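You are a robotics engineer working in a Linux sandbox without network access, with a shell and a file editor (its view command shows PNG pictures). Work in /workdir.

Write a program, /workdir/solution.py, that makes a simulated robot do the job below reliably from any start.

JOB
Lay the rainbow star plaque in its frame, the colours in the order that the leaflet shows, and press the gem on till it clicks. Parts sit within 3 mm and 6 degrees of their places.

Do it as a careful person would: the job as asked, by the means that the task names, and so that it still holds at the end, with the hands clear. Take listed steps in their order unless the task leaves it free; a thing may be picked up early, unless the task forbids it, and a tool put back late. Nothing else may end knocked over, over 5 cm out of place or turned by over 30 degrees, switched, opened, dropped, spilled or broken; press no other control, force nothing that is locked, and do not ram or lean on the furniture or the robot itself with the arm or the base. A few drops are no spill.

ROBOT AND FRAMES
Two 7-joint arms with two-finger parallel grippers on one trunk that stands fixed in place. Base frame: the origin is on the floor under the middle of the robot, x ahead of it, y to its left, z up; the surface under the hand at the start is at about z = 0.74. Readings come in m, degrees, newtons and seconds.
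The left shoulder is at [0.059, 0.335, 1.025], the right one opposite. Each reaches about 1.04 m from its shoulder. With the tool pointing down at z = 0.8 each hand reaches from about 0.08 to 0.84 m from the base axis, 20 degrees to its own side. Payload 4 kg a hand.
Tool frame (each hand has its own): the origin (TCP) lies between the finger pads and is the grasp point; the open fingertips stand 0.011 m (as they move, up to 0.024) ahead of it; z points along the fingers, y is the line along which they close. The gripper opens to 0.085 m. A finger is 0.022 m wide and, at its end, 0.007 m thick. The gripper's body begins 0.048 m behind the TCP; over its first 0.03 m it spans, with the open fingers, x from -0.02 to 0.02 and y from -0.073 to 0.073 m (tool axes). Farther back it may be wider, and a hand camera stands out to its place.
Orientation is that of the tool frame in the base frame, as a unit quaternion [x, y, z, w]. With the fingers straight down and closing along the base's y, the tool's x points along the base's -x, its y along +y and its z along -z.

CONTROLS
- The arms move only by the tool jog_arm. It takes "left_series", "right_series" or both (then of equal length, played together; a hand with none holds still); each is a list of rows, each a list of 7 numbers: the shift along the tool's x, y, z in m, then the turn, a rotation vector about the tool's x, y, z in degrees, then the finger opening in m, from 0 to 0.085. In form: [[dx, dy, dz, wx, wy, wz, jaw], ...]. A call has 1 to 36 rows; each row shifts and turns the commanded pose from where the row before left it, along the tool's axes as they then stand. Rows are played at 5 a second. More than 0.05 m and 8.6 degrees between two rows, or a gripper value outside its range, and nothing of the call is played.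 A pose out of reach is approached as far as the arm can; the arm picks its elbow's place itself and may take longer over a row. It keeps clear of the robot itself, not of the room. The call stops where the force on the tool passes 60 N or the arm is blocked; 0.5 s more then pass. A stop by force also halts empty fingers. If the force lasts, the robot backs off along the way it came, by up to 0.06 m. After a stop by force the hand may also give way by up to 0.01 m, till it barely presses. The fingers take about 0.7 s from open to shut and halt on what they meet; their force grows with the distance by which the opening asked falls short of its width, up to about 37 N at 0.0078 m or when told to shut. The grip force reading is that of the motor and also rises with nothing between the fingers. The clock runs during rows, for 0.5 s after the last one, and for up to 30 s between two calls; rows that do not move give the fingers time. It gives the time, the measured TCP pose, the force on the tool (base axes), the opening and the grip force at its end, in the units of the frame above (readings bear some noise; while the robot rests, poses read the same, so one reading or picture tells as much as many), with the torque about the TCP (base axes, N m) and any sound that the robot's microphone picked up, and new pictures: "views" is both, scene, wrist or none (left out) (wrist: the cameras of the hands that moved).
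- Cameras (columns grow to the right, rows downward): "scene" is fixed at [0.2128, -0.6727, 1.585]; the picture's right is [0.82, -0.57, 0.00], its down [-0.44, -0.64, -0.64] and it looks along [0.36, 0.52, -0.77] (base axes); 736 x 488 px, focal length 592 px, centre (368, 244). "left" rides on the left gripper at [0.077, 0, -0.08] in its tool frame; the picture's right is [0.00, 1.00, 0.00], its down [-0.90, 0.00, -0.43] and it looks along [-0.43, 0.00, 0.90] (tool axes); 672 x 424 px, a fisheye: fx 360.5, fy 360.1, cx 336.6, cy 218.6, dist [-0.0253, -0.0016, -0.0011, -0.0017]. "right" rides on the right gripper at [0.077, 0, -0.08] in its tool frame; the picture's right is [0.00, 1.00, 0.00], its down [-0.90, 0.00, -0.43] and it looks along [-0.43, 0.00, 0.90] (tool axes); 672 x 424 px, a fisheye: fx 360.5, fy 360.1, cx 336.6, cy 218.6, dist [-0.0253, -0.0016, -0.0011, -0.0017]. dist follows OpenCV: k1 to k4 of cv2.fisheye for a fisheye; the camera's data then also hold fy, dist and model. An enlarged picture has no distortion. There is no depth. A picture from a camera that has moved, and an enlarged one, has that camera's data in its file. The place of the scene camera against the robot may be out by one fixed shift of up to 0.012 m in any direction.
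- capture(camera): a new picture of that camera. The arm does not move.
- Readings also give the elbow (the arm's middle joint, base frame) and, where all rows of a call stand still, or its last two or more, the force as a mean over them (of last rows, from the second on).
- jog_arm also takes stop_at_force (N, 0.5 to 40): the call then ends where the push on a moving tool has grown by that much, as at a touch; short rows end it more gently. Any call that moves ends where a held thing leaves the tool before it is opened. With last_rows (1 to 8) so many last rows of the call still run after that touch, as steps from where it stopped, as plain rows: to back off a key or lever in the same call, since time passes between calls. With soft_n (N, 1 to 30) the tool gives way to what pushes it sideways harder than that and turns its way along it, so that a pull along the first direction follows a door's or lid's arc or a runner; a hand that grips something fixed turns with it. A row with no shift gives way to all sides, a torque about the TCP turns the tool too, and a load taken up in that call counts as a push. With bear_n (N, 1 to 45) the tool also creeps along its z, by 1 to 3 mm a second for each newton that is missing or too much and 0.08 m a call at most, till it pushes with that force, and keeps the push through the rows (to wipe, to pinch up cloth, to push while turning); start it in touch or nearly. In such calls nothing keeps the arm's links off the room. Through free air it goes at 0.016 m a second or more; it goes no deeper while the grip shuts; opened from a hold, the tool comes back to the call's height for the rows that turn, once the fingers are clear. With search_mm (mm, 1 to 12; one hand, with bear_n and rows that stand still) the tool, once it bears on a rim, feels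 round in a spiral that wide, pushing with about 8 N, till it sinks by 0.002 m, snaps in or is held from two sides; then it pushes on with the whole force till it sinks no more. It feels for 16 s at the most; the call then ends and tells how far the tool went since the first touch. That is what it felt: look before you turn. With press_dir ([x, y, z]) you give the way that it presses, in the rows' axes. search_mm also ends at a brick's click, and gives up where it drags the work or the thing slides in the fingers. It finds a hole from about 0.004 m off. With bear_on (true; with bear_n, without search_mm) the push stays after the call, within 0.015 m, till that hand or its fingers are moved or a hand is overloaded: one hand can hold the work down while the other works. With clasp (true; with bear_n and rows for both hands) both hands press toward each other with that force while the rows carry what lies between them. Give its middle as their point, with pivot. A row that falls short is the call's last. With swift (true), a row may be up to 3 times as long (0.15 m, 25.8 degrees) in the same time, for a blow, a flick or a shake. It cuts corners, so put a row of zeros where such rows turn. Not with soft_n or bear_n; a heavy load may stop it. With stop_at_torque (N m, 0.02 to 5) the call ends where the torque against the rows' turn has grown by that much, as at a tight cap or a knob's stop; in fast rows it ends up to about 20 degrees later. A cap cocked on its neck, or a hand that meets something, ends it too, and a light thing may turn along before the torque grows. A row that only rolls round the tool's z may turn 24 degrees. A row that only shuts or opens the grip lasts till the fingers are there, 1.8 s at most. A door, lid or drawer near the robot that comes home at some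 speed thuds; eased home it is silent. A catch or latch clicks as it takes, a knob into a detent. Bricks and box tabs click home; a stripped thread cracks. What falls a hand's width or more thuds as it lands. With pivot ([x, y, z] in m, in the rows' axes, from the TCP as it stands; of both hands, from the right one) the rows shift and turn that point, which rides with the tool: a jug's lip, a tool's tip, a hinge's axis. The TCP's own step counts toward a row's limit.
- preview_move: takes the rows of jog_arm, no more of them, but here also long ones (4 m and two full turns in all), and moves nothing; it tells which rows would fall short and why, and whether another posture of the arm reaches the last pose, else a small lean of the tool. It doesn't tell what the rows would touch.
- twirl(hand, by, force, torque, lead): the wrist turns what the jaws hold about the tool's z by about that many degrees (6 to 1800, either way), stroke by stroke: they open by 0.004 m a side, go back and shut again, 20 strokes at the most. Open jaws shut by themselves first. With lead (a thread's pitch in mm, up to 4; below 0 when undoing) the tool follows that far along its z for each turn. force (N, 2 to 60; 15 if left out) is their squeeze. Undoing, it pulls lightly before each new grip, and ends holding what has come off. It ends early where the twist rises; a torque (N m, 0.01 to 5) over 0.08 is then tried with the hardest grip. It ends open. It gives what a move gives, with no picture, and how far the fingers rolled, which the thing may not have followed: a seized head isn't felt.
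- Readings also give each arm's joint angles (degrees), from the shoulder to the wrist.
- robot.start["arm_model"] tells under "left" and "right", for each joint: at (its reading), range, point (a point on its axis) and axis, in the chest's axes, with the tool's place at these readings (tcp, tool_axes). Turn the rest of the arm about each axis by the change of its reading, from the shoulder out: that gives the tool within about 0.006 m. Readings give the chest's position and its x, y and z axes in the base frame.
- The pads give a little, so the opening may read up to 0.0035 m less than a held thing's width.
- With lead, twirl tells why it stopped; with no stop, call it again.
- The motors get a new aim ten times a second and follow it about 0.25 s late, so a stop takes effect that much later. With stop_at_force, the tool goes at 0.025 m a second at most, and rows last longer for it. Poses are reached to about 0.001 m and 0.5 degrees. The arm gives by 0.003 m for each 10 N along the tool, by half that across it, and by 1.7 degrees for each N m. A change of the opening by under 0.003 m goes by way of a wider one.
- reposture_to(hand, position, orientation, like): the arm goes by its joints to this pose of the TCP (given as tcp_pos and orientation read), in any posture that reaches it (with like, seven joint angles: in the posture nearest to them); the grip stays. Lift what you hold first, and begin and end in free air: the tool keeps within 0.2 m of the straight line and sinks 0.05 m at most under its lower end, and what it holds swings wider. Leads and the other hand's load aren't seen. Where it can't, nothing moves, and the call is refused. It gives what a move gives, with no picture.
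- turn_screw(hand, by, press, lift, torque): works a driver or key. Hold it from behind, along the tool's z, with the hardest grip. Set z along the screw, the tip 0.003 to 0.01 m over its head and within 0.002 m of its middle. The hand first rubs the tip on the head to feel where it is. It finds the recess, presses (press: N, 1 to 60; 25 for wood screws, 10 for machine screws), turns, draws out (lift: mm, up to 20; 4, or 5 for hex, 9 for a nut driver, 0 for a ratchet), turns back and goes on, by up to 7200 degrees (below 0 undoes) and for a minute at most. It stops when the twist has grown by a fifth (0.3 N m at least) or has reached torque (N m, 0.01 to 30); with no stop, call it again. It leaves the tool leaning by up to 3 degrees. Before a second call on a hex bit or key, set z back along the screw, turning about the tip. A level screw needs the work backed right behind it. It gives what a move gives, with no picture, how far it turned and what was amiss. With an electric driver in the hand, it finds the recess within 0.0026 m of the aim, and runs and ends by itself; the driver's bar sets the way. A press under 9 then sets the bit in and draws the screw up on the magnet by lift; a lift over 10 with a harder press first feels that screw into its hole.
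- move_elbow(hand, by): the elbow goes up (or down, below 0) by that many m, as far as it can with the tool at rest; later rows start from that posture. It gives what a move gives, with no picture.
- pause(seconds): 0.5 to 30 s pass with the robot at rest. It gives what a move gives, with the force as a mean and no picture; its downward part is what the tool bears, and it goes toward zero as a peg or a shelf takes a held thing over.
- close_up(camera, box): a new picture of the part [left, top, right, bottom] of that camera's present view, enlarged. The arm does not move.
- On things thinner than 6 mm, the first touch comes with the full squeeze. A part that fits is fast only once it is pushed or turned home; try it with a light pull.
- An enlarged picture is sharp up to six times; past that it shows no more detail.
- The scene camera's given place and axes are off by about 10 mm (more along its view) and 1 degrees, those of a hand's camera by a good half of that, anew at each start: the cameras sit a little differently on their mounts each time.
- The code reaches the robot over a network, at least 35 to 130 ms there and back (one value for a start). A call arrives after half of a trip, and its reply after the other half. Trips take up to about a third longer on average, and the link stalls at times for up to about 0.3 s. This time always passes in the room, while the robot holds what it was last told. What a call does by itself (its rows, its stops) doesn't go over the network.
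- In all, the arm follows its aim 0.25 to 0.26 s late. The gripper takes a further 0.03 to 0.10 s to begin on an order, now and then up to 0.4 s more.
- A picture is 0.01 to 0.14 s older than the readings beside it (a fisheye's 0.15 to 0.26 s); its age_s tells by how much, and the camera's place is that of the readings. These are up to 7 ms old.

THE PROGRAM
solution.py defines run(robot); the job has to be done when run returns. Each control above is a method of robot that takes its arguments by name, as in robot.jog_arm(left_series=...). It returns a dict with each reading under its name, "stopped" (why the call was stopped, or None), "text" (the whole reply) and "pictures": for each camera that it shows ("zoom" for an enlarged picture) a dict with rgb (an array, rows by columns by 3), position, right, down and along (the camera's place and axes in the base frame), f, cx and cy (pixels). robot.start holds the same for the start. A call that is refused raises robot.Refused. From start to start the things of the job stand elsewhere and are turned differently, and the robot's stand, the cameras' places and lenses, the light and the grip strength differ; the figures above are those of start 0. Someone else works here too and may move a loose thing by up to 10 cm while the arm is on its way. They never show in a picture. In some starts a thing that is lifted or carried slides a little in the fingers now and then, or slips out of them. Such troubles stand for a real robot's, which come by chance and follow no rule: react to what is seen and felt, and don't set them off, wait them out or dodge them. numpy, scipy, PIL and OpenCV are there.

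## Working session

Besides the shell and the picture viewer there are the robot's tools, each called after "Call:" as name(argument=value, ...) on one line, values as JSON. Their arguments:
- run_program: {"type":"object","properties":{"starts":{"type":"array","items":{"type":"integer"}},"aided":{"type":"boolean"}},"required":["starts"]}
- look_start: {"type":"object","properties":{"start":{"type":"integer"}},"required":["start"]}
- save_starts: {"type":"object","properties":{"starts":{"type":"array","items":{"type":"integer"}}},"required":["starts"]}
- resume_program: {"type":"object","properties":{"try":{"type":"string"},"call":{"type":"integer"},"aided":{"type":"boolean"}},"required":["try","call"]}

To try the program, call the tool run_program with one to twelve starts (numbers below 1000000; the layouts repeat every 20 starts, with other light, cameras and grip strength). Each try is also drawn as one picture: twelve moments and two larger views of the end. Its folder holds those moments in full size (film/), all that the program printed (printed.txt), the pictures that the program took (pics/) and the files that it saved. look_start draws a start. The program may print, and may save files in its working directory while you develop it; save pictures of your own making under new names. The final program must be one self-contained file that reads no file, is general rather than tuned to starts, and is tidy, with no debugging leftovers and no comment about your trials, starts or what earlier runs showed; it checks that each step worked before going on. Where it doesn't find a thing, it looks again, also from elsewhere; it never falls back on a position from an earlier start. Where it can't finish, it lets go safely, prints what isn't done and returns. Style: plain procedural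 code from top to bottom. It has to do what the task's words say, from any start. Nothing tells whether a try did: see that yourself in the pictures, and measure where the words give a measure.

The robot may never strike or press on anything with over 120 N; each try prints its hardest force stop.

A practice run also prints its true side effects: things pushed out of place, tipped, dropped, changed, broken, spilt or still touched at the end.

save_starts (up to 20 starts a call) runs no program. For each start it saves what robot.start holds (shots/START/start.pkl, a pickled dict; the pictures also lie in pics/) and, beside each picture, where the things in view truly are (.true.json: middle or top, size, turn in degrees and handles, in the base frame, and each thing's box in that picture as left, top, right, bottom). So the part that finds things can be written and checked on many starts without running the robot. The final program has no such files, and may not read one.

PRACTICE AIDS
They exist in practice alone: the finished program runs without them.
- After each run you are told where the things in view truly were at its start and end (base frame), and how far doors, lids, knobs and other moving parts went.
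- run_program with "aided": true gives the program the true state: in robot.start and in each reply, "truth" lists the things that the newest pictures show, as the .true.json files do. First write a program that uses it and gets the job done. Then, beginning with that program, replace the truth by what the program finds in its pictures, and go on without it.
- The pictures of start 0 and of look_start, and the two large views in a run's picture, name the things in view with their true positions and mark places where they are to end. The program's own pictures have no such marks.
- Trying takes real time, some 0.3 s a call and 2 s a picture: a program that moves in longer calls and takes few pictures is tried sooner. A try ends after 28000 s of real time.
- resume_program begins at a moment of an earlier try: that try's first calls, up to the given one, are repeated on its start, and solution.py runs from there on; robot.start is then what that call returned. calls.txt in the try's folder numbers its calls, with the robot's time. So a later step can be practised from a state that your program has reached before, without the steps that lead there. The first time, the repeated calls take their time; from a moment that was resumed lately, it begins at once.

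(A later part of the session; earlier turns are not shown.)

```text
 left [0.3782 0.4183 1.0518] err [-1.8 -1.7  1.8] [ 0.36 -0.07 -0.07] None F [0.0, 0.4, 0.4] 0.0853 0.1 t 9.6
 right [ 0.5825 -0.2182  1.0975] err [ 2.5  1.8 -2.5] [-0.11  0.19 -0.12] None F [-0.7, 1.1, -0.2] 0.0 24.8 t 11.6
 right [ 0.3814 -0.4222  1.0506] err [ 1.4 -2.2  0.6] [0.13 0.1  0.41] None F [-0.1, 0.8, 0.2] 0.0852 0.1 t 14.3
 left [ 0.6299 -0.1258  0.9313] err [2.85 4.2  0.73] [-0.05  0.04  0.22] None F [-0.1, -0.2, -0.4] 0.0853 0.0 t 18.7
 left [ 0.6344 -0.1155  0.8616] err [-1.77 -1.57  0.95] [-0.16 -0.06 -0.26] None F [0.4, 0.0, 0.4] 0.0853 0.0 t 21.0
 left [ 0.6488 -0.1256  0.8544] err [-10.78   6.01   7.83] [ -0.6   -4.55 -20.91] None F [-0.8, -0.2, 0.5] 0.0853 0.2 t 22.8
 left [ 0.6483 -0.1258  0.8541] err [-12.26  17.05 -10.53] [  1.66  -4.56 -68.07] None F [-0.4, -0.5, 0.4] 0.0853 0.1 t 24.0
 left [ 0.6264 -0.1514  0.8471] err [-0.48  0.03  0.65] [-0.42 -0.01 -0.3 ] None F [0.4, -0.4, 0.1] 0.0853 0.0 t 26.2
 left [0.3795 0.4179 1.0543] err [-0.5 -2.1  4.3] [0.34 0.04 0.17] None F [0.3, 0.5, 0.5] 0.0853 0.0 t 31.0
 right [ 0.6271 -0.1334  0.9337] err [ 0.05 -3.4   3.13] [-0.11  0.04 -0.02] None F [0.7, 0.3, 0.4] 0.0852 0.1 t 34.4
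 right [ 0.6352 -0.1458  0.8589] err [-0.97  0.27 -1.75] [-0.02 -0.09 -0.23] None F [0.0, 0.3, -0.1] 0.0852 0.0 t 36.7
 right [ 0.6566 -0.1306  0.8479] err [-2.98 -2.21  1.33] [-0.03 -1.51  6.79] None F [-0.1, 0.3, 0.8] 0.0852 0.2 t 39.3
 right [ 0.6567 -0.1309  0.8483] err [ -3.86 -13.75 -16.33] [-0.74 -1.56 61.78] None F [0.7, -0.2, 0.3] 0.0852 0.1 t 40.2
 right [ 0.6546 -0.1291  0.8476] err [ 27.72 -20.53   1.15] [ 7.14 16.34 16.65] None F [0.5, -0.6, -0.4] 0.0852 0.1 t 41.1
 right [ 0.3803 -0.4191  1.05  ] err [0.3 0.9 0. ] [-0.33  0.16 -0.17] None F [0.3, 0.0, 0.6] 0.0852 0.1 t 44.7

start 28: the program ran to its end; ended at 48 s after 32 calls; force stops 0; side effects: none; picture: runs/007_start28/film.png
truly, at the start (base frame, m): plaque frame middle [0.694, 0.097, 0.759], turned -98.0 degrees; low diamond tile middle [0.444, 0.166, 0.746], turned -14.0 degrees; tall diamond tile middle [0.485, 0.264, 0.75], turned -86.0 degrees; low diamond tile middle [0.443, 0.062, 0.746], turned 99.0 degrees; tall diamond tile middle [0.565, -0.225, 0.75], turned -37.0 degrees; low diamond tile middle [0.59, 0.365, 0.746], turned -91.0 degrees; tall diamond tile middle [0.609, 0.26, 0.75], turned -145.0 degrees; low diamond tile middle [0.702, -0.098, 0.746], turned 97.0 degrees; tall diamond tile middle [0.858, -0.252, 0.75], turned 179.0 degrees; low diamond tile middle [0.389, -0.008, 0.746], turned 178.0 degrees; tall diamond tile middle [0.744, 0.334, 0.75], turned -115.0 degrees; low diamond tile middle [0.772, -0.176, 0.746], turned -68.0 degrees; tall diamond tile middle [0.555, -0.047, 0.75], turned -99.0 degrees; centre gem middle [0.515, 0.136, 0.748], turned -93.0 degrees; letter k block middle [0.634, -0.305, 0.753], turned -90.0 degrees; thumb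 nut middle [0.534, -0.365, 0.745], turned -90.0 degrees
truly, at the end (base frame, m): plaque frame middle [0.694, 0.097, 0.759], turned -98.0 degrees; low diamond tile middle [0.444, 0.166, 0.746], turned -14.0 degrees; tall diamond tile middle [0.485, 0.264, 0.75], turned -86.0 degrees; low diamond tile middle [0.443, 0.062, 0.746], turned 99.0 degrees; tall diamond tile middle [0.565, -0.225, 0.75], turned -37.0 degrees; low diamond tile middle [0.59, 0.365, 0.746], turned -91.0 degrees; tall diamond tile middle [0.609, 0.26, 0.75], turned -145.0 degrees; low diamond tile middle [0.702, -0.098, 0.746], turned 97.0 degrees; tall diamond tile middle [0.858, -0.252, 0.75], turned 179.0 degrees; low diamond tile middle [0.389, -0.008, 0.746], turned 178.0 degrees; tall diamond tile middle [0.744, 0.334, 0.75], turned -115.0 degrees; low diamond tile middle [0.772, -0.176, 0.746], turned -68.0 degrees; tall diamond tile middle [0.555, -0.047, 0.75], turned -99.0 degrees; centre gem middle [0.515, 0.136, 0.748], turned -93.0 degrees; thumb nut middle [0.534, -0.365, 0.745], turned -90.0 degrees; faceted bead middle [0.559, 0.474, 0.76], turned -90.0 degrees
 left [0.4524 0.2788 1.1222] err [ 2.4 -1.2  2.2] [0.12 0.13 0.11] None F [-0.3, 0.5, 0.3] 0.085 0.0 t 1.8
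 right [ 0.4487 -0.28    1.1245] err [-1.3  0.   4.5] [ 0.12 -0.33  0.23] None F [-0.1, 0.5, 0.8] 0.0853 0.0 t 4.0
 left [0.5788 0.2206 1.097 ] err [-1.2  0.6 -3. ] [-0.09 -0.04 -0.46] None F [0.3, -1.0, -0.2] 0.0 23.1 t 6.3
 left [0.3783 0.4181 1.0514] err [-1.7 -1.9  1.4] [0.   0.   0.17] None F [0.0, 0.5, -0.8] 0.0851 0.0 t 9.0
 right [ 0.5824 -0.2209  1.0964] err [ 2.4 -0.9 -3.6] [-0.1   0.41 -0.23] None F [0.8, 0.5, 0.3] 0.0 34.3 t 11.0
 right [ 0.3779 -0.417   1.047 ] err [-2.1  3.  -3. ] [-0.16 -0.33  0.07] None F [0.3, 0.0, -0.5] 0.085 0.0 t 13.8
 left [0.6585 0.1005 0.931 ] err [1.45 3.5  0.43] [-0.3   0.04  0.29] None F [-0.6, 0.0, -1.0] 0.0851 0.0 t 17.4
 left [0.6649 0.1109 0.8615] err [-1.27 -2.17  0.85] [-0.    0.14 -0.14] None F [0.3, 0.5, -0.1] 0.0851 0.0 t 19.7
 left [0.6891 0.0958 0.8462] err [-0.48  0.41 -0.37] [ 0.04 -0.23 -0.08] None F [-0.1, -0.2, 0.0] 0.0851 0.0 t 22.4
 left [0.6906 0.085  0.8632] err [ 0.04  0.85 -1.43] [-0.05  0.25  0.05] None F [-0.1, 0.3, 0.3] 0.0851 0.1 t 25.2
 left [0.6567 0.0747 0.8475] err [-0.18 -0.87  1.05] [ 0.09 -0.25 -0.1 ] None F [-0.1, 0.0, 0.0] 0.0851 0.1 t 27.9
 left [0.3814 0.4206 1.0526] err [1.4 0.6 2.6] [0.   0.   0.29] None F [-0.4, -0.6, -0.8] 0.0851 0.0 t 31.6
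 right [0.6584 0.0951 0.9325] err [ 1.35 -1.9   1.93] [ 0.14  0.29 -0.09] None F [0.6, 0.1, -1.1] 0.085 0.0 t 35.9
 right [0.6657 0.079  0.8583] err [-0.47 -1.93 -2.35] [-0.02 -0.22  0.13] None F [0.2, -0.8, -0.2] 0.085 0.1 t 38.2
 right [0.6777 0.0887 0.8522] err [-11.88  -9.91   5.63] [ 0.47 -4.65 21.48] None F [0.3, 0.3, 0.5] 0.085 0.1 t 40.0
 right [0.6774 0.0891 0.853 ] err [-13.16 -20.75 -11.63] [-2.01 -4.63 71.98] None F [-0.8, 0.2, -0.1] 0.085 0.0 t 41.0
 right [0.6565 0.1175 0.8476] err [-0.38 -0.93  1.15] [0.23 0.16 0.26] None F [-0.1, 0.1, -0.5] 0.085 0.1 t 43.3
 right [ 0.3777 -0.4159  1.0484] err [-2.3  4.1 -1.6] [ 0.23 -0.03 -0.4 ] None F [-0.4, 0.2, -1.3] 0.085 0.1 t 47.8

start 29: the program ran to its end; ended at 48 s after 32 calls; force stops 0; side effects: none; picture: runs/007_start29/film.png
truly, at the start (base frame, m): plaque frame middle [0.715, 0.05, 0.759], turned -67.0 degrees; low diamond tile middle [0.488, 0.145, 0.746], turned 172.0 degrees; tall diamond tile middle [0.618, 0.257, 0.75], turned -119.0 degrees; low diamond tile middle [0.718, 0.24, 0.746], turned -113.0 degrees; tall diamond tile middle [0.494, -0.008, 0.75], turned -40.0 degrees; low diamond tile middle [0.491, 0.214, 0.746], turned -4.0 degrees; tall diamond tile middle [0.887, 0.27, 0.75], turned 22.0 degrees; low diamond tile middle [0.521, -0.186, 0.746], turned -177.0 degrees; tall diamond tile middle [0.432, -0.118, 0.75], turned 169.0 degrees; low diamond tile middle [0.673, -0.204, 0.746], turned 10.0 degrees; tall diamond tile middle [0.804, 0.341, 0.75], turned -5.0 degrees; low diamond tile middle [0.505, -0.279, 0.746], turned 114.0 degrees; tall diamond tile middle [0.714, -0.111, 0.75], turned -10.0 degrees; centre gem middle [0.52, 0.065, 0.748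], turned 20.0 degrees; faceted bead middle [0.609, 0.424, 0.76], turned -90.0 degrees; large bead middle [0.659, 0.424, 0.763], turned -90.0 degrees
truly, at the end (base frame, m): plaque frame middle [0.715, 0.05, 0.759], turned -67.0 degrees; low diamond tile middle [0.488, 0.145, 0.746], turned 172.0 degrees; tall diamond tile middle [0.618, 0.257, 0.75], turned -119.0 degrees; low diamond tile middle [0.718, 0.24, 0.746], turned -113.0 degrees; tall diamond tile middle [0.494, -0.008, 0.75], turned -40.0 degrees; low diamond tile middle [0.491, 0.214, 0.746], turned -4.0 degrees; tall diamond tile middle [0.887, 0.27, 0.75], turned 22.0 degrees; low diamond tile middle [0.521, -0.186, 0.746], turned -177.0 degrees; tall diamond tile middle [0.432, -0.118, 0.75], turned 169.0 degrees; low diamond tile middle [0.673, -0.204, 0.746], turned 10.0 degrees; tall diamond tile middle [0.804, 0.341, 0.75], turned -5.0 degrees; low diamond tile middle [0.505, -0.279, 0.746], turned 114.0 degrees; tall diamond tile middle [0.714, -0.111, 0.75], turned -10.0 degrees; centre gem middle [0.52, 0.065, 0.748], turned 20.0 degrees; thumb nut middle [0.584, -0.415, 0.745], turned -90.0 degrees; faceted bead middle [0.609, 0.424, 0.76], turned -90.0 degrees
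 left [0.4492 0.2802 1.12  ] err [-0.8  0.2  0. ] [ 0.11  0.01 -0.  ] None F [-0.7, -0.2, 0.1] 0.0852 0.1 t 2.2
 right [ 0.4493 -0.2798  1.12  ] err [-0.7  0.2  0. ] [-0.11 -0.33  0.  ] None F [0.2, -0.2, 0.2] 0.0851 0.0 t 4.1
 left [0.5811 0.2186 1.1   ] err [ 1.1 -1.4  0. ] [-0.11 -0.04 -0.  ] None F [0.1, 0.2, -0.1] 0.0 21.7 t 6.4
 left [0.379  0.4218 1.0496] err [-1.   1.8 -0.4] [ 0.13 -0.1  -0.07] None F [-0.5, 0.1, 0.2] 0.0848 0.0 t 9.0
 right [ 0.5807 -0.22    1.0989] err [ 0.7  0.  -1.1] [ 0.23  0.53 -0.1 ] None F [-0.1, 0.8, 0.6] 0.0 23.7 t 11.0
 right [ 0.3811 -0.4211  1.0504] err [ 1.1 -1.1  0.4] [-0.14 -0.21  0.07] None F [-0.4, 0.2, -0.1] 0.085 0.1 t 13.9
 left [0.6788 0.0509 0.9307] err [0.75 0.9  0.13] [-0.41  0.29  0.26] None F [-0.5, 1.1, -1.1] 0.0848 0.1 t 17.6
 left [0.6862 0.0649 0.86  ] err [-0.97 -1.17 -0.65] [ 0.03 -0.23 -0.27] None F [-0.3, -0.4, 0.0] 0.0848 0.1 t 19.9
 left [0.7111 0.0484 0.8474] err [0.52 0.01 0.83] [ 0.21  0.15 -0.08] None F [0.8, -0.3, -0.1] 0.0848 0.1 t 22.6
 left [0.7107 0.0369 0.8647] err [-0.86 -0.25  0.07] [-0.14  0.18 -0.11] None F [0.2, 0.4, 1.1] 0.0848 0.0 t 25.2
 left [0.6784 0.029  0.8461] err [ 0.52  0.43 -0.35] [ 0.06 -0.28  0.15] None F [-0.6, 0.6, 0.3] 0.0848 0.1 t 27.8
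 left [0.3786 0.4201 1.05  ] err [-1.4  0.1  0. ] [-0.13  0.1  -0.05] None F [0.2, -0.2, 0.4] 0.0848 0.0 t 31.6
 right [0.6777 0.0506 0.9307] err [-0.35  0.6   0.13] [ 0.09 -0.18  0.14] None F [0.0, -0.6, -0.2] 0.085 0.0 t 35.8
 right [0.6866 0.0332 0.8608] err [-0.57 -0.73  0.15] [0.09 0.28 0.05] None F [-0.8, -0.3, -0.4] 0.085 0.0 t 38.1
 right [0.7005 0.0439 0.8511] err [-10.08  -7.71   4.53] [ 0.38 -3.81 17.47] None F [0.7, -1.0, 0.2] 0.085 0.2 t 39.8
 right [0.6999 0.0446 0.8528] err [-11.66 -18.25 -11.83] [-1.76 -3.69 65.56] None F [0.5, -0.7, 0.3] 0.085 0.0 t 40.8
 right [0.6781 0.0718 0.8468] err [0.22 0.37 0.35] [ 0.38 -0.02 -0.18] None F [-0.5, -0.1, 0.4] 0.085 0.0 t 43.0
 right [ 0.3807 -0.4195  1.0508] err [0.7 0.5 0.8] [-0.17 -0.44  0.05] None F [0.6, -0.6, -0.2] 0.085 0.0 t 47.5

start 32: the program ran to its end; ended at 53 s after 32 calls; force stops 0; side effects: none; picture: runs/007_start32/film.png
truly, at the start (base frame, m): plaque frame middle [0.688, -0.02, 0.759], turned -96.0 degrees; low diamond tile middle [0.454, 0.29, 0.746], turned 82.0 degrees; tall diamond tile middle [0.477, 0.212, 0.75], turned -173.0 degrees; low diamond tile middle [0.706, 0.173, 0.746], turned -78.0 degrees; tall diamond tile middle [0.593, -0.24, 0.75], turned -63.0 degrees; low diamond tile middle [0.509, 0.039, 0.746], turned -8.0 degrees; tall diamond tile middle [0.715, 0.275, 0.75], turned -108.0 degrees; low diamond tile middle [0.543, -0.133, 0.746], turned -153.0 degrees; tall diamond tile middle [0.724, -0.19, 0.75], turned -118.0 degrees; low diamond tile middle [0.419, -0.249, 0.746], turned 88.0 degrees; tall diamond tile middle [0.575, 0.143, 0.75], turned -50.0 degrees; low diamond tile middle [0.925, -0.178, 0.746], turned -1.0 degrees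; tall diamond tile middle [0.44, -0.137, 0.75], turned 0.0 degrees; centre gem middle [0.786, -0.192, 0.748], turned -99.0 degrees; faceted bead middle [0.559, 0.424, 0.76], turned -90.0 degrees; large bead middle [0.609, 0.424, 0.763], turned -90.0 degrees
truly, at the end (base frame, m): plaque frame middle [0.688, -0.02, 0.759], turned -96.0 degrees; low diamond tile middle [0.454, 0.29, 0.746], turned 82.0 degrees; tall diamond tile middle [0.477, 0.212, 0.75], turned -173.0 degrees; low diamond tile middle [0.706, 0.173, 0.746], turned -78.0 degrees; tall diamond tile middle [0.593, -0.24, 0.75], turned -63.0 degrees; low diamond tile middle [0.509, 0.039, 0.746], turned -8.0 degrees; tall diamond tile middle [0.715, 0.275, 0.75], turned -108.0 degrees; low diamond tile middle [0.543, -0.133, 0.746], turned -153.0 degrees; tall diamond tile middle [0.724, -0.19, 0.75], turned -118.0 degrees; low diamond tile middle [0.419, -0.249, 0.746], turned 88.0 degrees; tall diamond tile middle [0.575, 0.143, 0.75], turned -50.0 degrees; low diamond tile middle [0.925, -0.178, 0.746], turned -1.0 degrees; tall diamond tile middle [0.44, -0.137, 0.75], turned 0.0 degrees; centre gem middle [0.786, -0.192, 0.748], turned -99.0 degrees; thumb nut middle [0.534, -0.415, 0.745], turned -90.0 degrees; faceted bead middle [0.559, 0.424, 0.76], turned -90.0 degrees
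 left [0.452  0.2813 1.1183] err [ 2.   1.3 -1.7] [ 0.11  0.01 -0.12] None F [0.0, 0.3, 0.5] 0.0853 0.1 t 2.0
 right [ 0.448  -0.2801  1.1191] err [-2.  -0.1 -0.9] [-0.    0.13 -0.11] None F [0.4, 0.0, 0.2] 0.0854 0.1 t 3.9
 left [0.5804 0.2182 1.1001] err [ 0.4 -1.8  0.1] [-0.11  0.19 -0.  ] None F [0.1, -0.6, 0.1] 0.0 22.5 t 6.2
 left [0.3784 0.4184 1.0534] err [-1.6 -1.6  3.4] [ 0.01 -0.11  0.06] None F [-1.1, -0.6, 0.0] 0.0851 0.1 t 9.2
 right [ 0.5819 -0.2211  1.1029] err [ 1.9 -1.1  2.9] [ 0.01 -0.16 -0.23] None F [-0.2, -0.6, -0.4] 0.0002 16.8 t 11.3
 right [ 0.3799 -0.4199  1.0471] err [-0.1  0.1 -2.9] [-0.24 -0.08  0.07] None F [0.4, -0.1, 0.6] 0.0851 0.0 t 14.1
 left [ 0.6509 -0.0169  0.9288] err [-0.15  3.1  -1.77] [-0.14 -0.18  0.09] None F [0.7, -0.6, -0.1] 0.0851 0.0 t 18.2
 left [ 0.6593 -0.0043  0.8595] err [-0.87 -0.37 -1.15] [ 0.1   0.11 -0.02] None F [0.0, -0.2, 0.4] 0.0851 0.0 t 20.5
 left [ 0.6835 -0.0221  0.8478] err [-0.08 -0.49  1.23] [ 0.25 -0.07  0.15] None F [-0.7, 0.3, 0.3] 0.0851 0.0 t 23.3
 left [ 0.684  -0.0318  0.8643] err [-0.56  1.05 -0.33] [-0.34 -0.12 -0.21] None F [-1.2, 0.4, -0.5] 0.0851 0.1 t 26.9
 left [ 0.6523 -0.0421  0.847 ] err [ 1.42 -0.67  0.55] [0.34 0.05 0.08] None F [1.1, 0.4, 0.4] 0.0851 0.0 t 30.5
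 left [0.3775 0.4216 1.0484] err [-2.5  1.6 -1.6] [-0.34 -0.04  0.17] None F [-0.3, 0.5, 0.0] 0.0851 0.0 t 34.8
 right [ 0.6495 -0.0191  0.9335] err [-1.55  0.9   2.93] [0.34 0.29 0.07] None F [0.1, 0.6, -0.7] 0.0851 0.0 t 38.6
 right [ 0.6601 -0.0353  0.859 ] err [-0.07  0.77 -1.65] [ 0.06 -0.08  0.14] None F [-0.1, 0.1, -0.1] 0.0851 0.1 t 41.0
 right [ 0.6838 -0.0188  0.8481] err [ 0.22 -0.41  1.53] [-0.17 -0.32 -0.04] None F [-0.4, 0.2, 0.4] 0.0851 0.1 t 43.8
 right [ 0.6848 -0.0076  0.8644] err [ 0.24 -0.45 -0.23] [0.05 0.25 0.11] None F [0.3, 0.2, -0.3] 0.0851 0.1 t 46.6
 right [0.6502 0.0016 0.8465] err [-0.68  0.17  0.05] [-0.1  -0.01 -0.15] None F [-0.5, -0.3, 0.9] 0.0851 0.0 t 49.4
 right [ 0.3805 -0.4196  1.0479] err [ 0.5  0.4 -2.1] [ 0.23 -0.03  0.18] None F [0.0, -0.1, 0.4] 0.0851 0.0 t 53.4

start 34: the program ran to its end; ended at 46 s after 32 calls; force stops 0; side effects: none; picture: runs/007_start34/film.png
truly, at the start (base frame, m): plaque frame middle [0.68, -0.105, 0.759], turned -91.0 degrees; low diamond tile middle [0.538, 0.003, 0.746], turned 20.0 degrees; tall diamond tile middle [0.409, -0.111, 0.75], turned -161.0 degrees; low diamond tile middle [0.447, 0.091, 0.746], turned -24.0 degrees; tall diamond tile middle [0.583, -0.346, 0.75], turned -91.0 degrees; low diamond tile middle [0.691, 0.107, 0.746], turned -78.0 degrees; tall diamond tile middle [0.61, 0.142, 0.75], turned 70.0 degrees; low diamond tile middle [0.684, -0.351, 0.746], turned -99.0 degrees; tall diamond tile middle [0.429, -0.297, 0.75], turned 70.0 degrees; low diamond tile middle [0.658, -0.258, 0.746], turned 27.0 degrees; tall diamond tile middle [0.629, 0.236, 0.75], turned 33.0 degrees; low diamond tile middle [0.899, -0.302, 0.746], turned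 57.0 degrees; tall diamond tile middle [0.548, -0.118, 0.75], turned -56.0 degrees; centre gem middle [0.778, -0.273, 0.748], turned -91.0 degrees; faceted bead middle [0.559, 0.324, 0.76], turned -90.0 degrees; large bead middle [0.609, 0.324, 0.763], turned -90.0 degrees
truly, at the end (base frame, m): plaque frame middle [0.68, -0.105, 0.759], turned -91.0 degrees; low diamond tile middle [0.538, 0.003, 0.746], turned 20.0 degrees; tall diamond tile middle [0.409, -0.111, 0.75], turned -161.0 degrees; low diamond tile middle [0.447, 0.091, 0.746], turned -24.0 degrees; tall diamond tile middle [0.583, -0.346, 0.75], turned -91.0 degrees; low diamond tile middle [0.691, 0.107, 0.746], turned -78.0 degrees; tall diamond tile middle [0.61, 0.142, 0.75], turned 70.0 degrees; low diamond tile middle [0.684, -0.351, 0.746], turned -99.0 degrees; tall diamond tile middle [0.429, -0.297, 0.75], turned 70.0 degrees; low diamond tile middle [0.658, -0.258, 0.746], turned 27.0 degrees; tall diamond tile middle [0.629, 0.236, 0.75], turned 33.0 degrees; low diamond tile middle [0.899, -0.302, 0.746], turned 57.0 degrees; tall diamond tile middle [0.548, -0.118, 0.75], turned -56.0 degrees; centre gem middle [0.778, -0.273, 0.748], turned -91.0 degrees; round bead middle [0.559, 0.376, 0.76], turned -90.0 degrees; faceted bead middle [0.559, 0.324, 0.76], turned -90.0 degrees
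 left [0.4502 0.2789 1.1196] err [ 0.2 -1.1 -0.4] [-0.24 -0.22 -0.34] None F [0.1, 0.4, -0.4] 0.0849 0.0 t 2.2
 right [ 0.4492 -0.2805  1.1192] err [-0.8 -0.5 -0.8] [-0.23  0.01  0.01] None F [0.0, -0.7, -0.3] 0.0853 0.1 t 3.9
 left [0.5811 0.2209 1.0997] err [ 1.1  0.9 -0.3] [0.1  0.41 0.35] None F [-1.1, -0.2, 0.1] 0.0 20.3 t 6.0
 left [0.3792 0.4212 1.0502] err [-0.8  1.2  0.2] [ 0.16 -0.33 -0.18] None F [0.3, -0.3, 0.4] 0.0853 0.0 t 8.9
 right [ 0.5806 -0.2193  1.1008] err [0.6 0.7 0.8] [ 0.35  0.07 -0.1 ] None F [-0.1, -0.1, 0.0] 0.0002 19.4 t 10.8
 right [ 0.3793 -0.4211  1.0505] err [-0.7 -1.1  0.5] [-0.01 -0.11  0.07] None F [0.8, -0.2, 0.0] 0.0849 0.2 t 13.4
 left [ 0.6436 -0.105   0.9312] err [0.55 0.   0.63] [-0.27  0.18  0.17] None F [0.5, 0.2, 0.4] 0.0853 0.0 t 17.8
 left [ 0.6515 -0.0886  0.861 ] err [-0.67  0.33  0.35] [ 0.17 -0.14 -0.23] None F [-0.7, 0.2, 0.7] 0.0853 0.1 t 20.0
 left [ 0.6657 -0.0997  0.8512] err [-9.88  6.91  4.63] [ -0.45  -4.05 -17.81] None F [-0.4, -0.6, -0.9] 0.0853 0.1 t 21.7
 left [ 0.6652 -0.0999  0.8517] err [-11.36  17.95 -12.93] [  1.38  -3.98 -65.45] None F [0.0, 0.7, -0.1] 0.0853 0.1 t 22.7
 left [ 0.6424 -0.1274  0.8463] err [-0.48 -0.97 -0.15] [-0.16 -0.2  -0.13] None F [-0.7, 0.6, -0.1] 0.0853 0.0 t 24.9
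 left [0.381  0.4203 1.0528] err [1.  0.3 2.8] [0.2  0.26 0.06] None F [0.3, -0.9, -0.5] 0.0853 0.1 t 29.4
 right [ 0.6427 -0.1046  0.9302] err [-0.35  0.4  -0.37] [0.   0.04 0.  ] None F [-0.3, 0.2, 0.3] 0.0849 0.0 t 32.7
 right [ 0.6527 -0.1215  0.8605] err [ 0.53 -0.43 -0.15] [-0.08 -0.    0.13] None F [-0.6, -0.5, 0.2] 0.0849 0.2 t 35.0
 right [ 0.6767 -0.1037  0.8463] err [ 1.12 -0.31 -0.27] [ 0.11 -0.02 -0.15] None F [-0.5, 0.2, -0.6] 0.0849 0.0 t 37.6
 right [ 0.6772 -0.0925  0.8645] err [ 0.64 -0.35 -0.13] [-0.09  0.07 -0.05] None F [0.2, -0.5, 0.2] 0.0849 0.0 t 40.2
 right [ 0.6423 -0.0835  0.8462] err [-0.58  0.07 -0.25] [ 0.17 -0.06  0.27] None F [0.1, 0.8, 0.3] 0.0849 0.0 t 42.9
 right [ 0.3782 -0.4173  1.0511] err [-1.8  2.7  1.1] [-0.24 -0.08 -0.17] None F [-0.9, -0.4, -0.6] 0.0849 0.1 t 46.3

start 35: the program ran to its end; ended at 51 s after 32 calls; force stops 0; side effects: none; picture: runs/007_start35/film.png
truly, at the start (base frame, m): plaque frame middle [0.602, 0.09, 0.759], turned 96.0 degrees; low diamond tile middle [0.679, 0.249, 0.746], turned -89.0 degrees; tall diamond tile middle [0.594, 0.257, 0.75], turned 159.0 degrees; low diamond tile middle [0.508, 0.344, 0.746], turned 44.0 degrees; tall diamond tile middle [0.526, -0.176, 0.75], turned -164.0 degrees; low diamond tile middle [0.453, 0.078, 0.746], turned 92.0 degrees; tall diamond tile middle [0.492, 0.25, 0.75], turned 137.0 degrees; low diamond tile middle [0.744, -0.246, 0.746], turned -9.0 degrees; tall diamond tile middle [0.582, -0.082, 0.75], turned -99.0 degrees; low diamond tile middle [0.507, -0.058, 0.746], turned -172.0 degrees; tall diamond tile middle [0.835, 0.32, 0.75], turned 110.0 degrees; low diamond tile middle [0.643, -0.237, 0.746], turned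 160.0 degrees; tall diamond tile middle [0.352, 0.115, 0.75], turned -35.0 degrees; centre gem middle [0.364, -0.106, 0.748], turned -145.0 degrees; faceted bead middle [0.509, 0.474, 0.76], turned -90.0 degrees; large bead middle [0.559, 0.474, 0.763], turned -90.0 degrees
truly, at the end (base frame, m): plaque frame middle [0.602, 0.09, 0.759], turned 96.0 degrees; low diamond tile middle [0.679, 0.249, 0.746], turned -89.0 degrees; tall diamond tile middle [0.594, 0.257, 0.75], turned 159.0 degrees; low diamond tile middle [0.508, 0.344, 0.746], turned 44.0 degrees; tall diamond tile middle [0.526, -0.176, 0.75], turned -164.0 degrees; low diamond tile middle [0.453, 0.078, 0.746], turned 92.0 degrees; tall diamond tile middle [0.492, 0.25, 0.75], turned 137.0 degrees; low diamond tile middle [0.744, -0.246, 0.746], turned -9.0 degrees; tall diamond tile middle [0.582, -0.082, 0.75], turned -99.0 degrees; low diamond tile middle [0.507, -0.058, 0.746], turned -172.0 degrees; tall diamond tile middle [0.835, 0.32, 0.75], turned 110.0 degrees; low diamond tile middle [0.643, -0.237, 0.746], turned 160.0 degrees; tall diamond tile middle [0.352, 0.115, 0.75], turned -35.0 degrees; centre gem middle [0.364, -0.106, 0.748], turned -145.0 degrees; faceted bead middle [0.509, 0.474, 0.76], turned -90.0 degrees; thumb nut middle [0.484, -0.365, 0.745], turned -90.0 degrees
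 left [0.45   0.2805 1.119 ] err [ 0.   0.5 -1. ] [0.23 0.24 0.11] None F [0.2, 0.3, -0.1] 0.0853 0.1 t 2.2
 right [ 0.449  -0.282   1.1178] err [-1.  -2.  -2.2] [-0.12 -0.1  -0.11] None F [0.6, 0.2, -0.5] 0.0852 0.0 t 4.8
 left [0.5793 0.2178 1.1033] err [-0.7 -2.2  3.3] [-0.11 -0.16 -0.  ] None F [-0.1, -0.7, 0.0] 0.0001 30.8 t 7.0
 left [0.3821 0.4225 1.0481] err [ 2.1  2.5 -1.9] [-0.1  -0.13 -0.52] None F [-0.3, -0.1, 0.3] 0.0853 0.1 t 9.8
 right [ 0.58   -0.2177  1.1016] err [0.  2.3 1.6] [-0.12  0.3   0.11] None F [0.1, 0.2, 0.0] 0.0 32.9 t 11.8
 right [ 0.3818 -0.4194  1.0496] err [ 1.8  0.6 -0.4] [ 0.44 -0.17  0.05] None F [-0.7, 0.3, -0.1] 0.0852 0.0 t 15.1
 left [0.5654 0.0891 0.9291] err [ 0.35 -0.9  -1.47] [ 0.26 -0.07  0.41] None F [-0.7, -0.2, -0.3] 0.0853 0.0 t 18.3
 left [0.5752 0.1069 0.8612] err [1.03 0.83 0.55] [-0.1   0.17 -0.26] None F [0.0, -0.3, -0.2] 0.0853 0.0 t 20.6
 left [0.5967 0.0889 0.847 ] err [-0.88  0.51  0.43] [-0.09 -0.13  0.04] None F [-0.1, -0.5, -0.5] 0.0853 0.0 t 23.4
 left [0.5998 0.0771 0.8639] err [ 1.24 -0.05 -0.73] [ 0.16 -0.02  0.14] None F [0.2, -0.3, 0.4] 0.0853 0.1 t 26.2
 left [0.5644 0.068  0.8467] err [-0.48 -0.57  0.25] [-0.07 -0.17 -0.01] None F [0.4, 0.3, 0.2] 0.0853 0.0 t 28.9
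 left [0.3777 0.422  1.0509] err [-2.3  2.   0.9] [ 0.08  0.24 -0.18] None F [-0.1, -0.5, 0.2] 0.0853 0.1 t 32.5
 right [0.5621 0.0883 0.9291] err [-2.95 -1.7  -1.47] [-0.11 -0.07 -0.02] None F [0.8, 0.2, 0.4] 0.0852 0.1 t 36.5
 right [0.5771 0.0739 0.8614] err [ 2.93 -0.03  0.75] [-0.16 -0.14  0.12] None F [-0.3, -0.7, 0.5] 0.0852 0.1 t 38.9
 right [0.5974 0.0915 0.8466] err [-0.18 -0.11  0.03] [ 0.13  0.09 -0.04] None F [-0.3, 0.0, 0.0] 0.0852 0.0 t 41.6
 right [0.5983 0.1023 0.8636] err [-0.26 -0.55 -1.03] [0.16 0.02 0.21] None F [0.0, -0.3, -0.3] 0.0852 0.2 t 44.4
 right [0.5653 0.1124 0.847 ] err [0.42 0.97 0.55] [ 0.09 -0.18 -0.1 ] None F [-0.3, 0.2, -0.4] 0.0852 0.1 t 47.1
 right [ 0.3791 -0.4176  1.0539] err [-0.9  2.4  3.9] [-0.24 -0.08 -0.06] None F [0.0, -0.3, 0.5] 0.0852 0.1 t 51.3

start 38: the program ran to its end; ended at 49 s after 32 calls; force stops 0; side effects: none; picture: runs/007_start38/film.png
truly, at the start (base frame, m): plaque frame middle [0.608, 0.082, 0.759], turned -95.0 degrees; low diamond tile middle [0.546, 0.27, 0.746], turned -142.0 degrees; tall diamond tile middle [0.631, 0.248, 0.75], turned -114.0 degrees; low diamond tile middle [0.417, 0.243, 0.746], turned -144.0 degrees; tall diamond tile middle [0.495, -0.079, 0.75], turned -102.0 degrees; low diamond tile middle [0.534, 0.38, 0.746], turned -39.0 degrees; tall diamond tile middle [0.409, 0.158, 0.75], turned 14.0 degrees; low diamond tile middle [0.588, -0.116, 0.746], turned -43.0 degrees; tall diamond tile middle [0.513, -0.23, 0.75], turned -17.0 degrees; low diamond tile middle [0.811, -0.201, 0.746], turned -88.0 degrees; tall diamond tile middle [0.632, 0.341, 0.75], turned -73.0 degrees; low diamond tile middle [0.695, -0.141, 0.746], turned 6.0 degrees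; tall diamond tile middle [0.381, 0.076, 0.75], turned 147.0 degrees; centre gem middle [0.456, 0.06, 0.748], turned -105.0 degrees; faceted bead middle [0.509, 0.474, 0.76], turned -90.0 degrees; letter k block middle [0.584, -0.305, 0.753], turned -90.0 degrees
truly, at the end (base frame, m): plaque frame middle [0.608, 0.082, 0.759], turned -95.0 degrees; low diamond tile middle [0.546, 0.27, 0.746], turned -142.0 degrees; tall diamond tile middle [0.631, 0.248, 0.75], turned -114.0 degrees; low diamond tile middle [0.417, 0.243, 0.746], turned -144.0 degrees; tall diamond tile middle [0.495, -0.079, 0.75], turned -102.0 degrees; low diamond tile middle [0.534, 0.38, 0.746], turned -39.0 degrees; tall diamond tile middle [0.409, 0.158, 0.75], turned 14.0 degrees; low diamond tile middle [0.588, -0.116, 0.746], turned -43.0 degrees; tall diamond tile middle [0.513, -0.23, 0.75], turned -17.0 degrees; low diamond tile middle [0.811, -0.201, 0.746], turned -88.0 degrees; tall diamond tile middle [0.632, 0.341, 0.75], turned -73.0 degrees; low diamond tile middle [0.695, -0.141, 0.746], turned 6.0 degrees; tall diamond tile middle [0.381, 0.076, 0.75], turned 147.0 degrees; centre gem middle [0.456, 0.06, 0.748], turned -105.0 degrees; faceted bead middle [0.509, 0.474, 0.76], turned -90.0 degrees; thumb nut middle [0.484, -0.365, 0.745], turned -90.0 degrees
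 left [0.4503 0.279  1.1223] err [ 0.3 -1.   2.3] [ 0.11  0.01 -0.  ] None F [0.3, 0.1, 0.1] 0.0854 0.1 t 1.6
 right [ 0.4496 -0.279   1.1212] err [-0.4  1.   1.2] [ 0.   -0.22  0.  ] None F [-0.4, -0.5, 0.3] 0.085 0.0 t 3.8
 left [0.5797 0.2198 1.0989] err [-0.3 -0.2 -1.1] [-0.12 -0.16  0.22] None F [0.6, -0.5, -0.5] 0.0 19.6 t 5.9
 left [0.3792 0.4213 1.0489] err [-0.8  1.3 -1.1] [-0.01  0.11 -0.07] None F [0.5, 0.5, -0.3] 0.0852 0.1 t 8.8
 right [ 0.5801 -0.2208  1.1004] err [ 0.1 -0.8  0.4] [-0.22  0.3  -0.12] None F [0.1, 0.4, -0.3] 0.0002 19.1 t 10.8
 right [ 0.3797 -0.4209  1.0476] err [-0.3 -0.9 -2.4] [ 0.21 -0.14 -0.06] None F [-0.4, -0.4, 0.5] 0.0852 0.0 t 13.7
 left [0.5702 0.0837 0.9299] err [-0.85  1.7  -0.67] [ 0.05  0.04 -0.22] None F [-0.4, -0.5, -0.3] 0.0852 0.1 t 17.1
 left [0.5806 0.0967 0.8623] err [ 0.43 -1.37  1.65] [-0.18  0.08  0.32] None F [0.5, 0.4, 0.2] 0.0852 0.1 t 19.3
 left [0.6041 0.0801 0.8463] err [ 0.52 -0.29 -0.27] [ 0.23  0.04 -0.42] None F [-0.3, 0.9, 0.0] 0.0852 0.1 t 22.0
 left [0.6048 0.0694 0.8654] err [0.24 0.25 0.77] [ 0.07 -0.09  0.05] None F [-0.7, -0.7, -0.4] 0.0852 0.1 t 24.7
 left [0.5699 0.0604 0.8467] err [-0.98 -0.17  0.25] [-0.29  0.    0.31] None F [0.3, 0.4, -0.5] 0.0852 0.1 t 27.3
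 left [0.3801 0.4196 1.0509] err [ 0.1 -0.4  0.9] [ 0.11  0.01 -0.3 ] None F [-0.9, -0.2, -0.1] 0.0852 0.1 t 30.9
 right [0.5703 0.0809 0.9289] err [-0.75 -1.1  -1.67] [-0.39 -0.07  0.15] None F [0.1, 0.7, -0.4] 0.0852 0.0 t 34.9
 right [0.5793 0.0666 0.8605] err [-0.87  0.67 -0.15] [ 0.2  -0.04 -0.21] None F [-0.3, -1.2, 0.1] 0.0852 0.0 t 37.2
 right [0.6041 0.0844 0.8469] err [0.52 0.79 0.33] [ 0.06  0.34 -0.04] None F [-0.6, -0.2, -0.4] 0.0852 0.0 t 39.9
 right [0.6044 0.0948 0.8646] err [-0.16 -0.05 -0.03] [ 0.09 -0.07  0.11] None F [-1.1, 0.6, 0.6] 0.0852 0.0 t 42.5
 right [0.5703 0.1033 0.8472] err [-0.58 -0.13  0.75] [ 0.1  -0.06 -0.  ] None F [0.0, 0.3, 0.0] 0.0852 0.0 t 45.2
 right [ 0.3806 -0.4161  1.051 ] err [0.6 3.9 1. ] [-0.1   0.13  0.07] None F [-0.3, -0.7, 0.2] 0.0852 0.1 t 49.3

start 39: the program ran to its end; ended at 50 s after 32 calls; force stops 0; side effects: none; picture: runs/007_start39/film.png
truly, at the start (base frame, m): plaque frame middle [0.649, 0.068, 0.759], turned -87.0 degrees; low diamond tile middle [0.391, 0.252, 0.746], turned -51.0 degrees; tall diamond tile middle [0.583, 0.236, 0.75], turned 83.0 degrees; low diamond tile middle [0.433, 0.155, 0.746], turned 158.0 degrees; tall diamond tile middle [0.485, 0.061, 0.75], turned -34.0 degrees; low diamond tile middle [0.776, 0.394, 0.746], turned 112.0 degrees; tall diamond tile middle [0.515, 0.317, 0.75], turned 78.0 degrees; low diamond tile middle [0.415, -0.173, 0.746], turned -144.0 degrees; tall diamond tile middle [0.667, -0.253, 0.75], turned 174.0 degrees; low diamond tile middle [0.564, -0.134, 0.746], turned -43.0 degrees; tall diamond tile middle [0.679, 0.266, 0.75], turned -8.0 degrees; low diamond tile middle [0.486, -0.245, 0.746], turned -6.0 degrees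; tall diamond tile middle [0.815, -0.247, 0.75], turned -177.0 degrees; centre gem middle [0.39, 0.083, 0.748], turned -113.0 degrees; letter k block middle [0.584, -0.305, 0.753], turned -90.0 degrees; thumb nut middle [0.484, -0.365, 0.745], turned -90.0 degrees
truly, at the end (base frame, m): plaque frame middle [0.649, 0.068, 0.759], turned -87.0 degrees; low diamond tile middle [0.391, 0.252, 0.746], turned -51.0 degrees; tall diamond tile middle [0.583, 0.236, 0.75], turned 83.0 degrees; low diamond tile middle [0.433, 0.155, 0.746], turned 158.0 degrees; tall diamond tile middle [0.485, 0.061, 0.75], turned -34.0 degrees; low diamond tile middle [0.776, 0.394, 0.746], turned 112.0 degrees; tall diamond tile middle [0.515, 0.317, 0.75], turned 78.0 degrees; low diamond tile middle [0.415, -0.173, 0.746], turned -144.0 degrees; tall diamond tile middle [0.667, -0.253, 0.75], turned 174.0 degrees; low diamond tile middle [0.564, -0.134, 0.746], turned -43.0 degrees; tall diamond tile middle [0.679, 0.266, 0.75], turned -8.0 degrees; low diamond tile middle [0.486, -0.245, 0.746], turned -6.0 degrees; tall diamond tile middle [0.815, -0.247, 0.75], turned -177.0 degrees; centre gem middle [0.39, 0.083, 0.748], turned -113.0 degrees; faceted bead middle [0.509, 0.474, 0.76], turned -90.0 degrees; thumb nut middle [0.484, -0.365, 0.745], turned -90.0 degrees
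 left [0.4499 0.2809 1.12  ] err [-0.1  0.9  0. ] [-0.12  0.13 -0.23] None F [0.4, 0.4, 0.2] 0.0852 0.1 t 1.8
 right [ 0.4506 -0.2806  1.1225] err [ 0.6 -0.6  2.5] [ 0.11  0.01 -0.12] None F [0.2, 0.4, 0.4] 0.0854 0.0 t 4.0
 left [0.5789 0.2185 1.1002] err [-1.1 -1.5  0.2] [ 0.21 -0.04  0.47] None F [0.5, 1.0, -1.1] 0.0 33.5 t 6.2
 left [0.3812 0.4199 1.0471] err [ 1.2 -0.1 -2.9] [-0.34 -0.04  0.06] None F [-0.1, 0.6, -0.9] 0.0848 0.2 t 8.9
 right [ 0.5788 -0.2178  1.0962] err [-1.2  2.2 -3.8] [-0.23 -0.04 -0.01] None F [-0.2, 0.5, -0.3] 0.0002 32.3 t 10.9
 right [ 0.3798 -0.4234  1.05  ] err [-0.2 -3.4  0. ] [ 0.23 -0.03  0.07] None F [0.7, 0.0, -0.7] 0.0852 0.1 t 13.8
 left [0.61   0.0689 0.9312] err [-2.05  0.9   0.63] [-0.09 -0.07 -0.14] None F [0.4, 0.2, -0.4] 0.0848 0.0 t 17.1
 left [0.6226 0.0854 0.8608] err [1.43 1.33 0.15] [ 0.19 -0.03 -0.12] None F [0.6, 1.0, 0.5] 0.0848 0.0 t 19.5
 left [0.6448 0.0658 0.8469] err [ 0.22 -0.59  0.33] [ 0.15 -0.21  0.15] None F [0.4, 0.1, 0.1] 0.0848 0.0 t 22.2
 left [0.6458 0.0554 0.8644] err [ 0.24  0.25 -0.23] [ 0.02  0.16 -0.11] None F [0.1, 0.5, 0.3] 0.0848 0.0 t 25.0
 left [0.6116 0.0463 0.8463] err [-0.28 -0.27 -0.15] [-0.    0.1  -0.11] None F [0.0, 0.1, -0.4] 0.0848 0.0 t 27.7
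 left [0.3803 0.4209 1.05  ] err [0.3 0.9 0. ] [-0.24  0.08  0.06] None F [-0.5, -0.6, -0.2] 0.0848 0.0 t 31.4
 right [0.6114 0.0688 0.9318] err [-0.65  0.8   1.23] [ 0.05  0.04 -0.22] None F [0.9, -0.2, 0.2] 0.0852 0.1 t 35.4
 right [0.621  0.0521 0.8599] err [-0.17  0.17 -0.75] [0.02 0.03 0.25] None F [-0.1, 0.1, -0.3] 0.0852 0.1 t 37.7
 right [0.6442 0.0697 0.8462] err [-0.38  0.09 -0.37] [-0.15 -0.21 -0.04] None F [-0.2, 0.4, 0.2] 0.0852 0.0 t 40.4
 right [0.6468 0.081  0.8644] err [ 1.24  0.15 -0.23] [0.07 0.09 0.21] None F [-1.2, -0.5, -0.3] 0.0852 0.1 t 43.1
 right [0.6117 0.0896 0.8461] err [-0.18  0.17 -0.35] [-0.19  0.02 -0.28] None F [0.9, 0.1, -0.8] 0.0852 0.1 t 45.8
 right [ 0.3817 -0.42    1.0486] err [ 1.7  0.  -1.4] [ 0.33 -0.16  0.07] None F [-0.5, 0.2, 0.2] 0.0852 0.0 t 49.9
```

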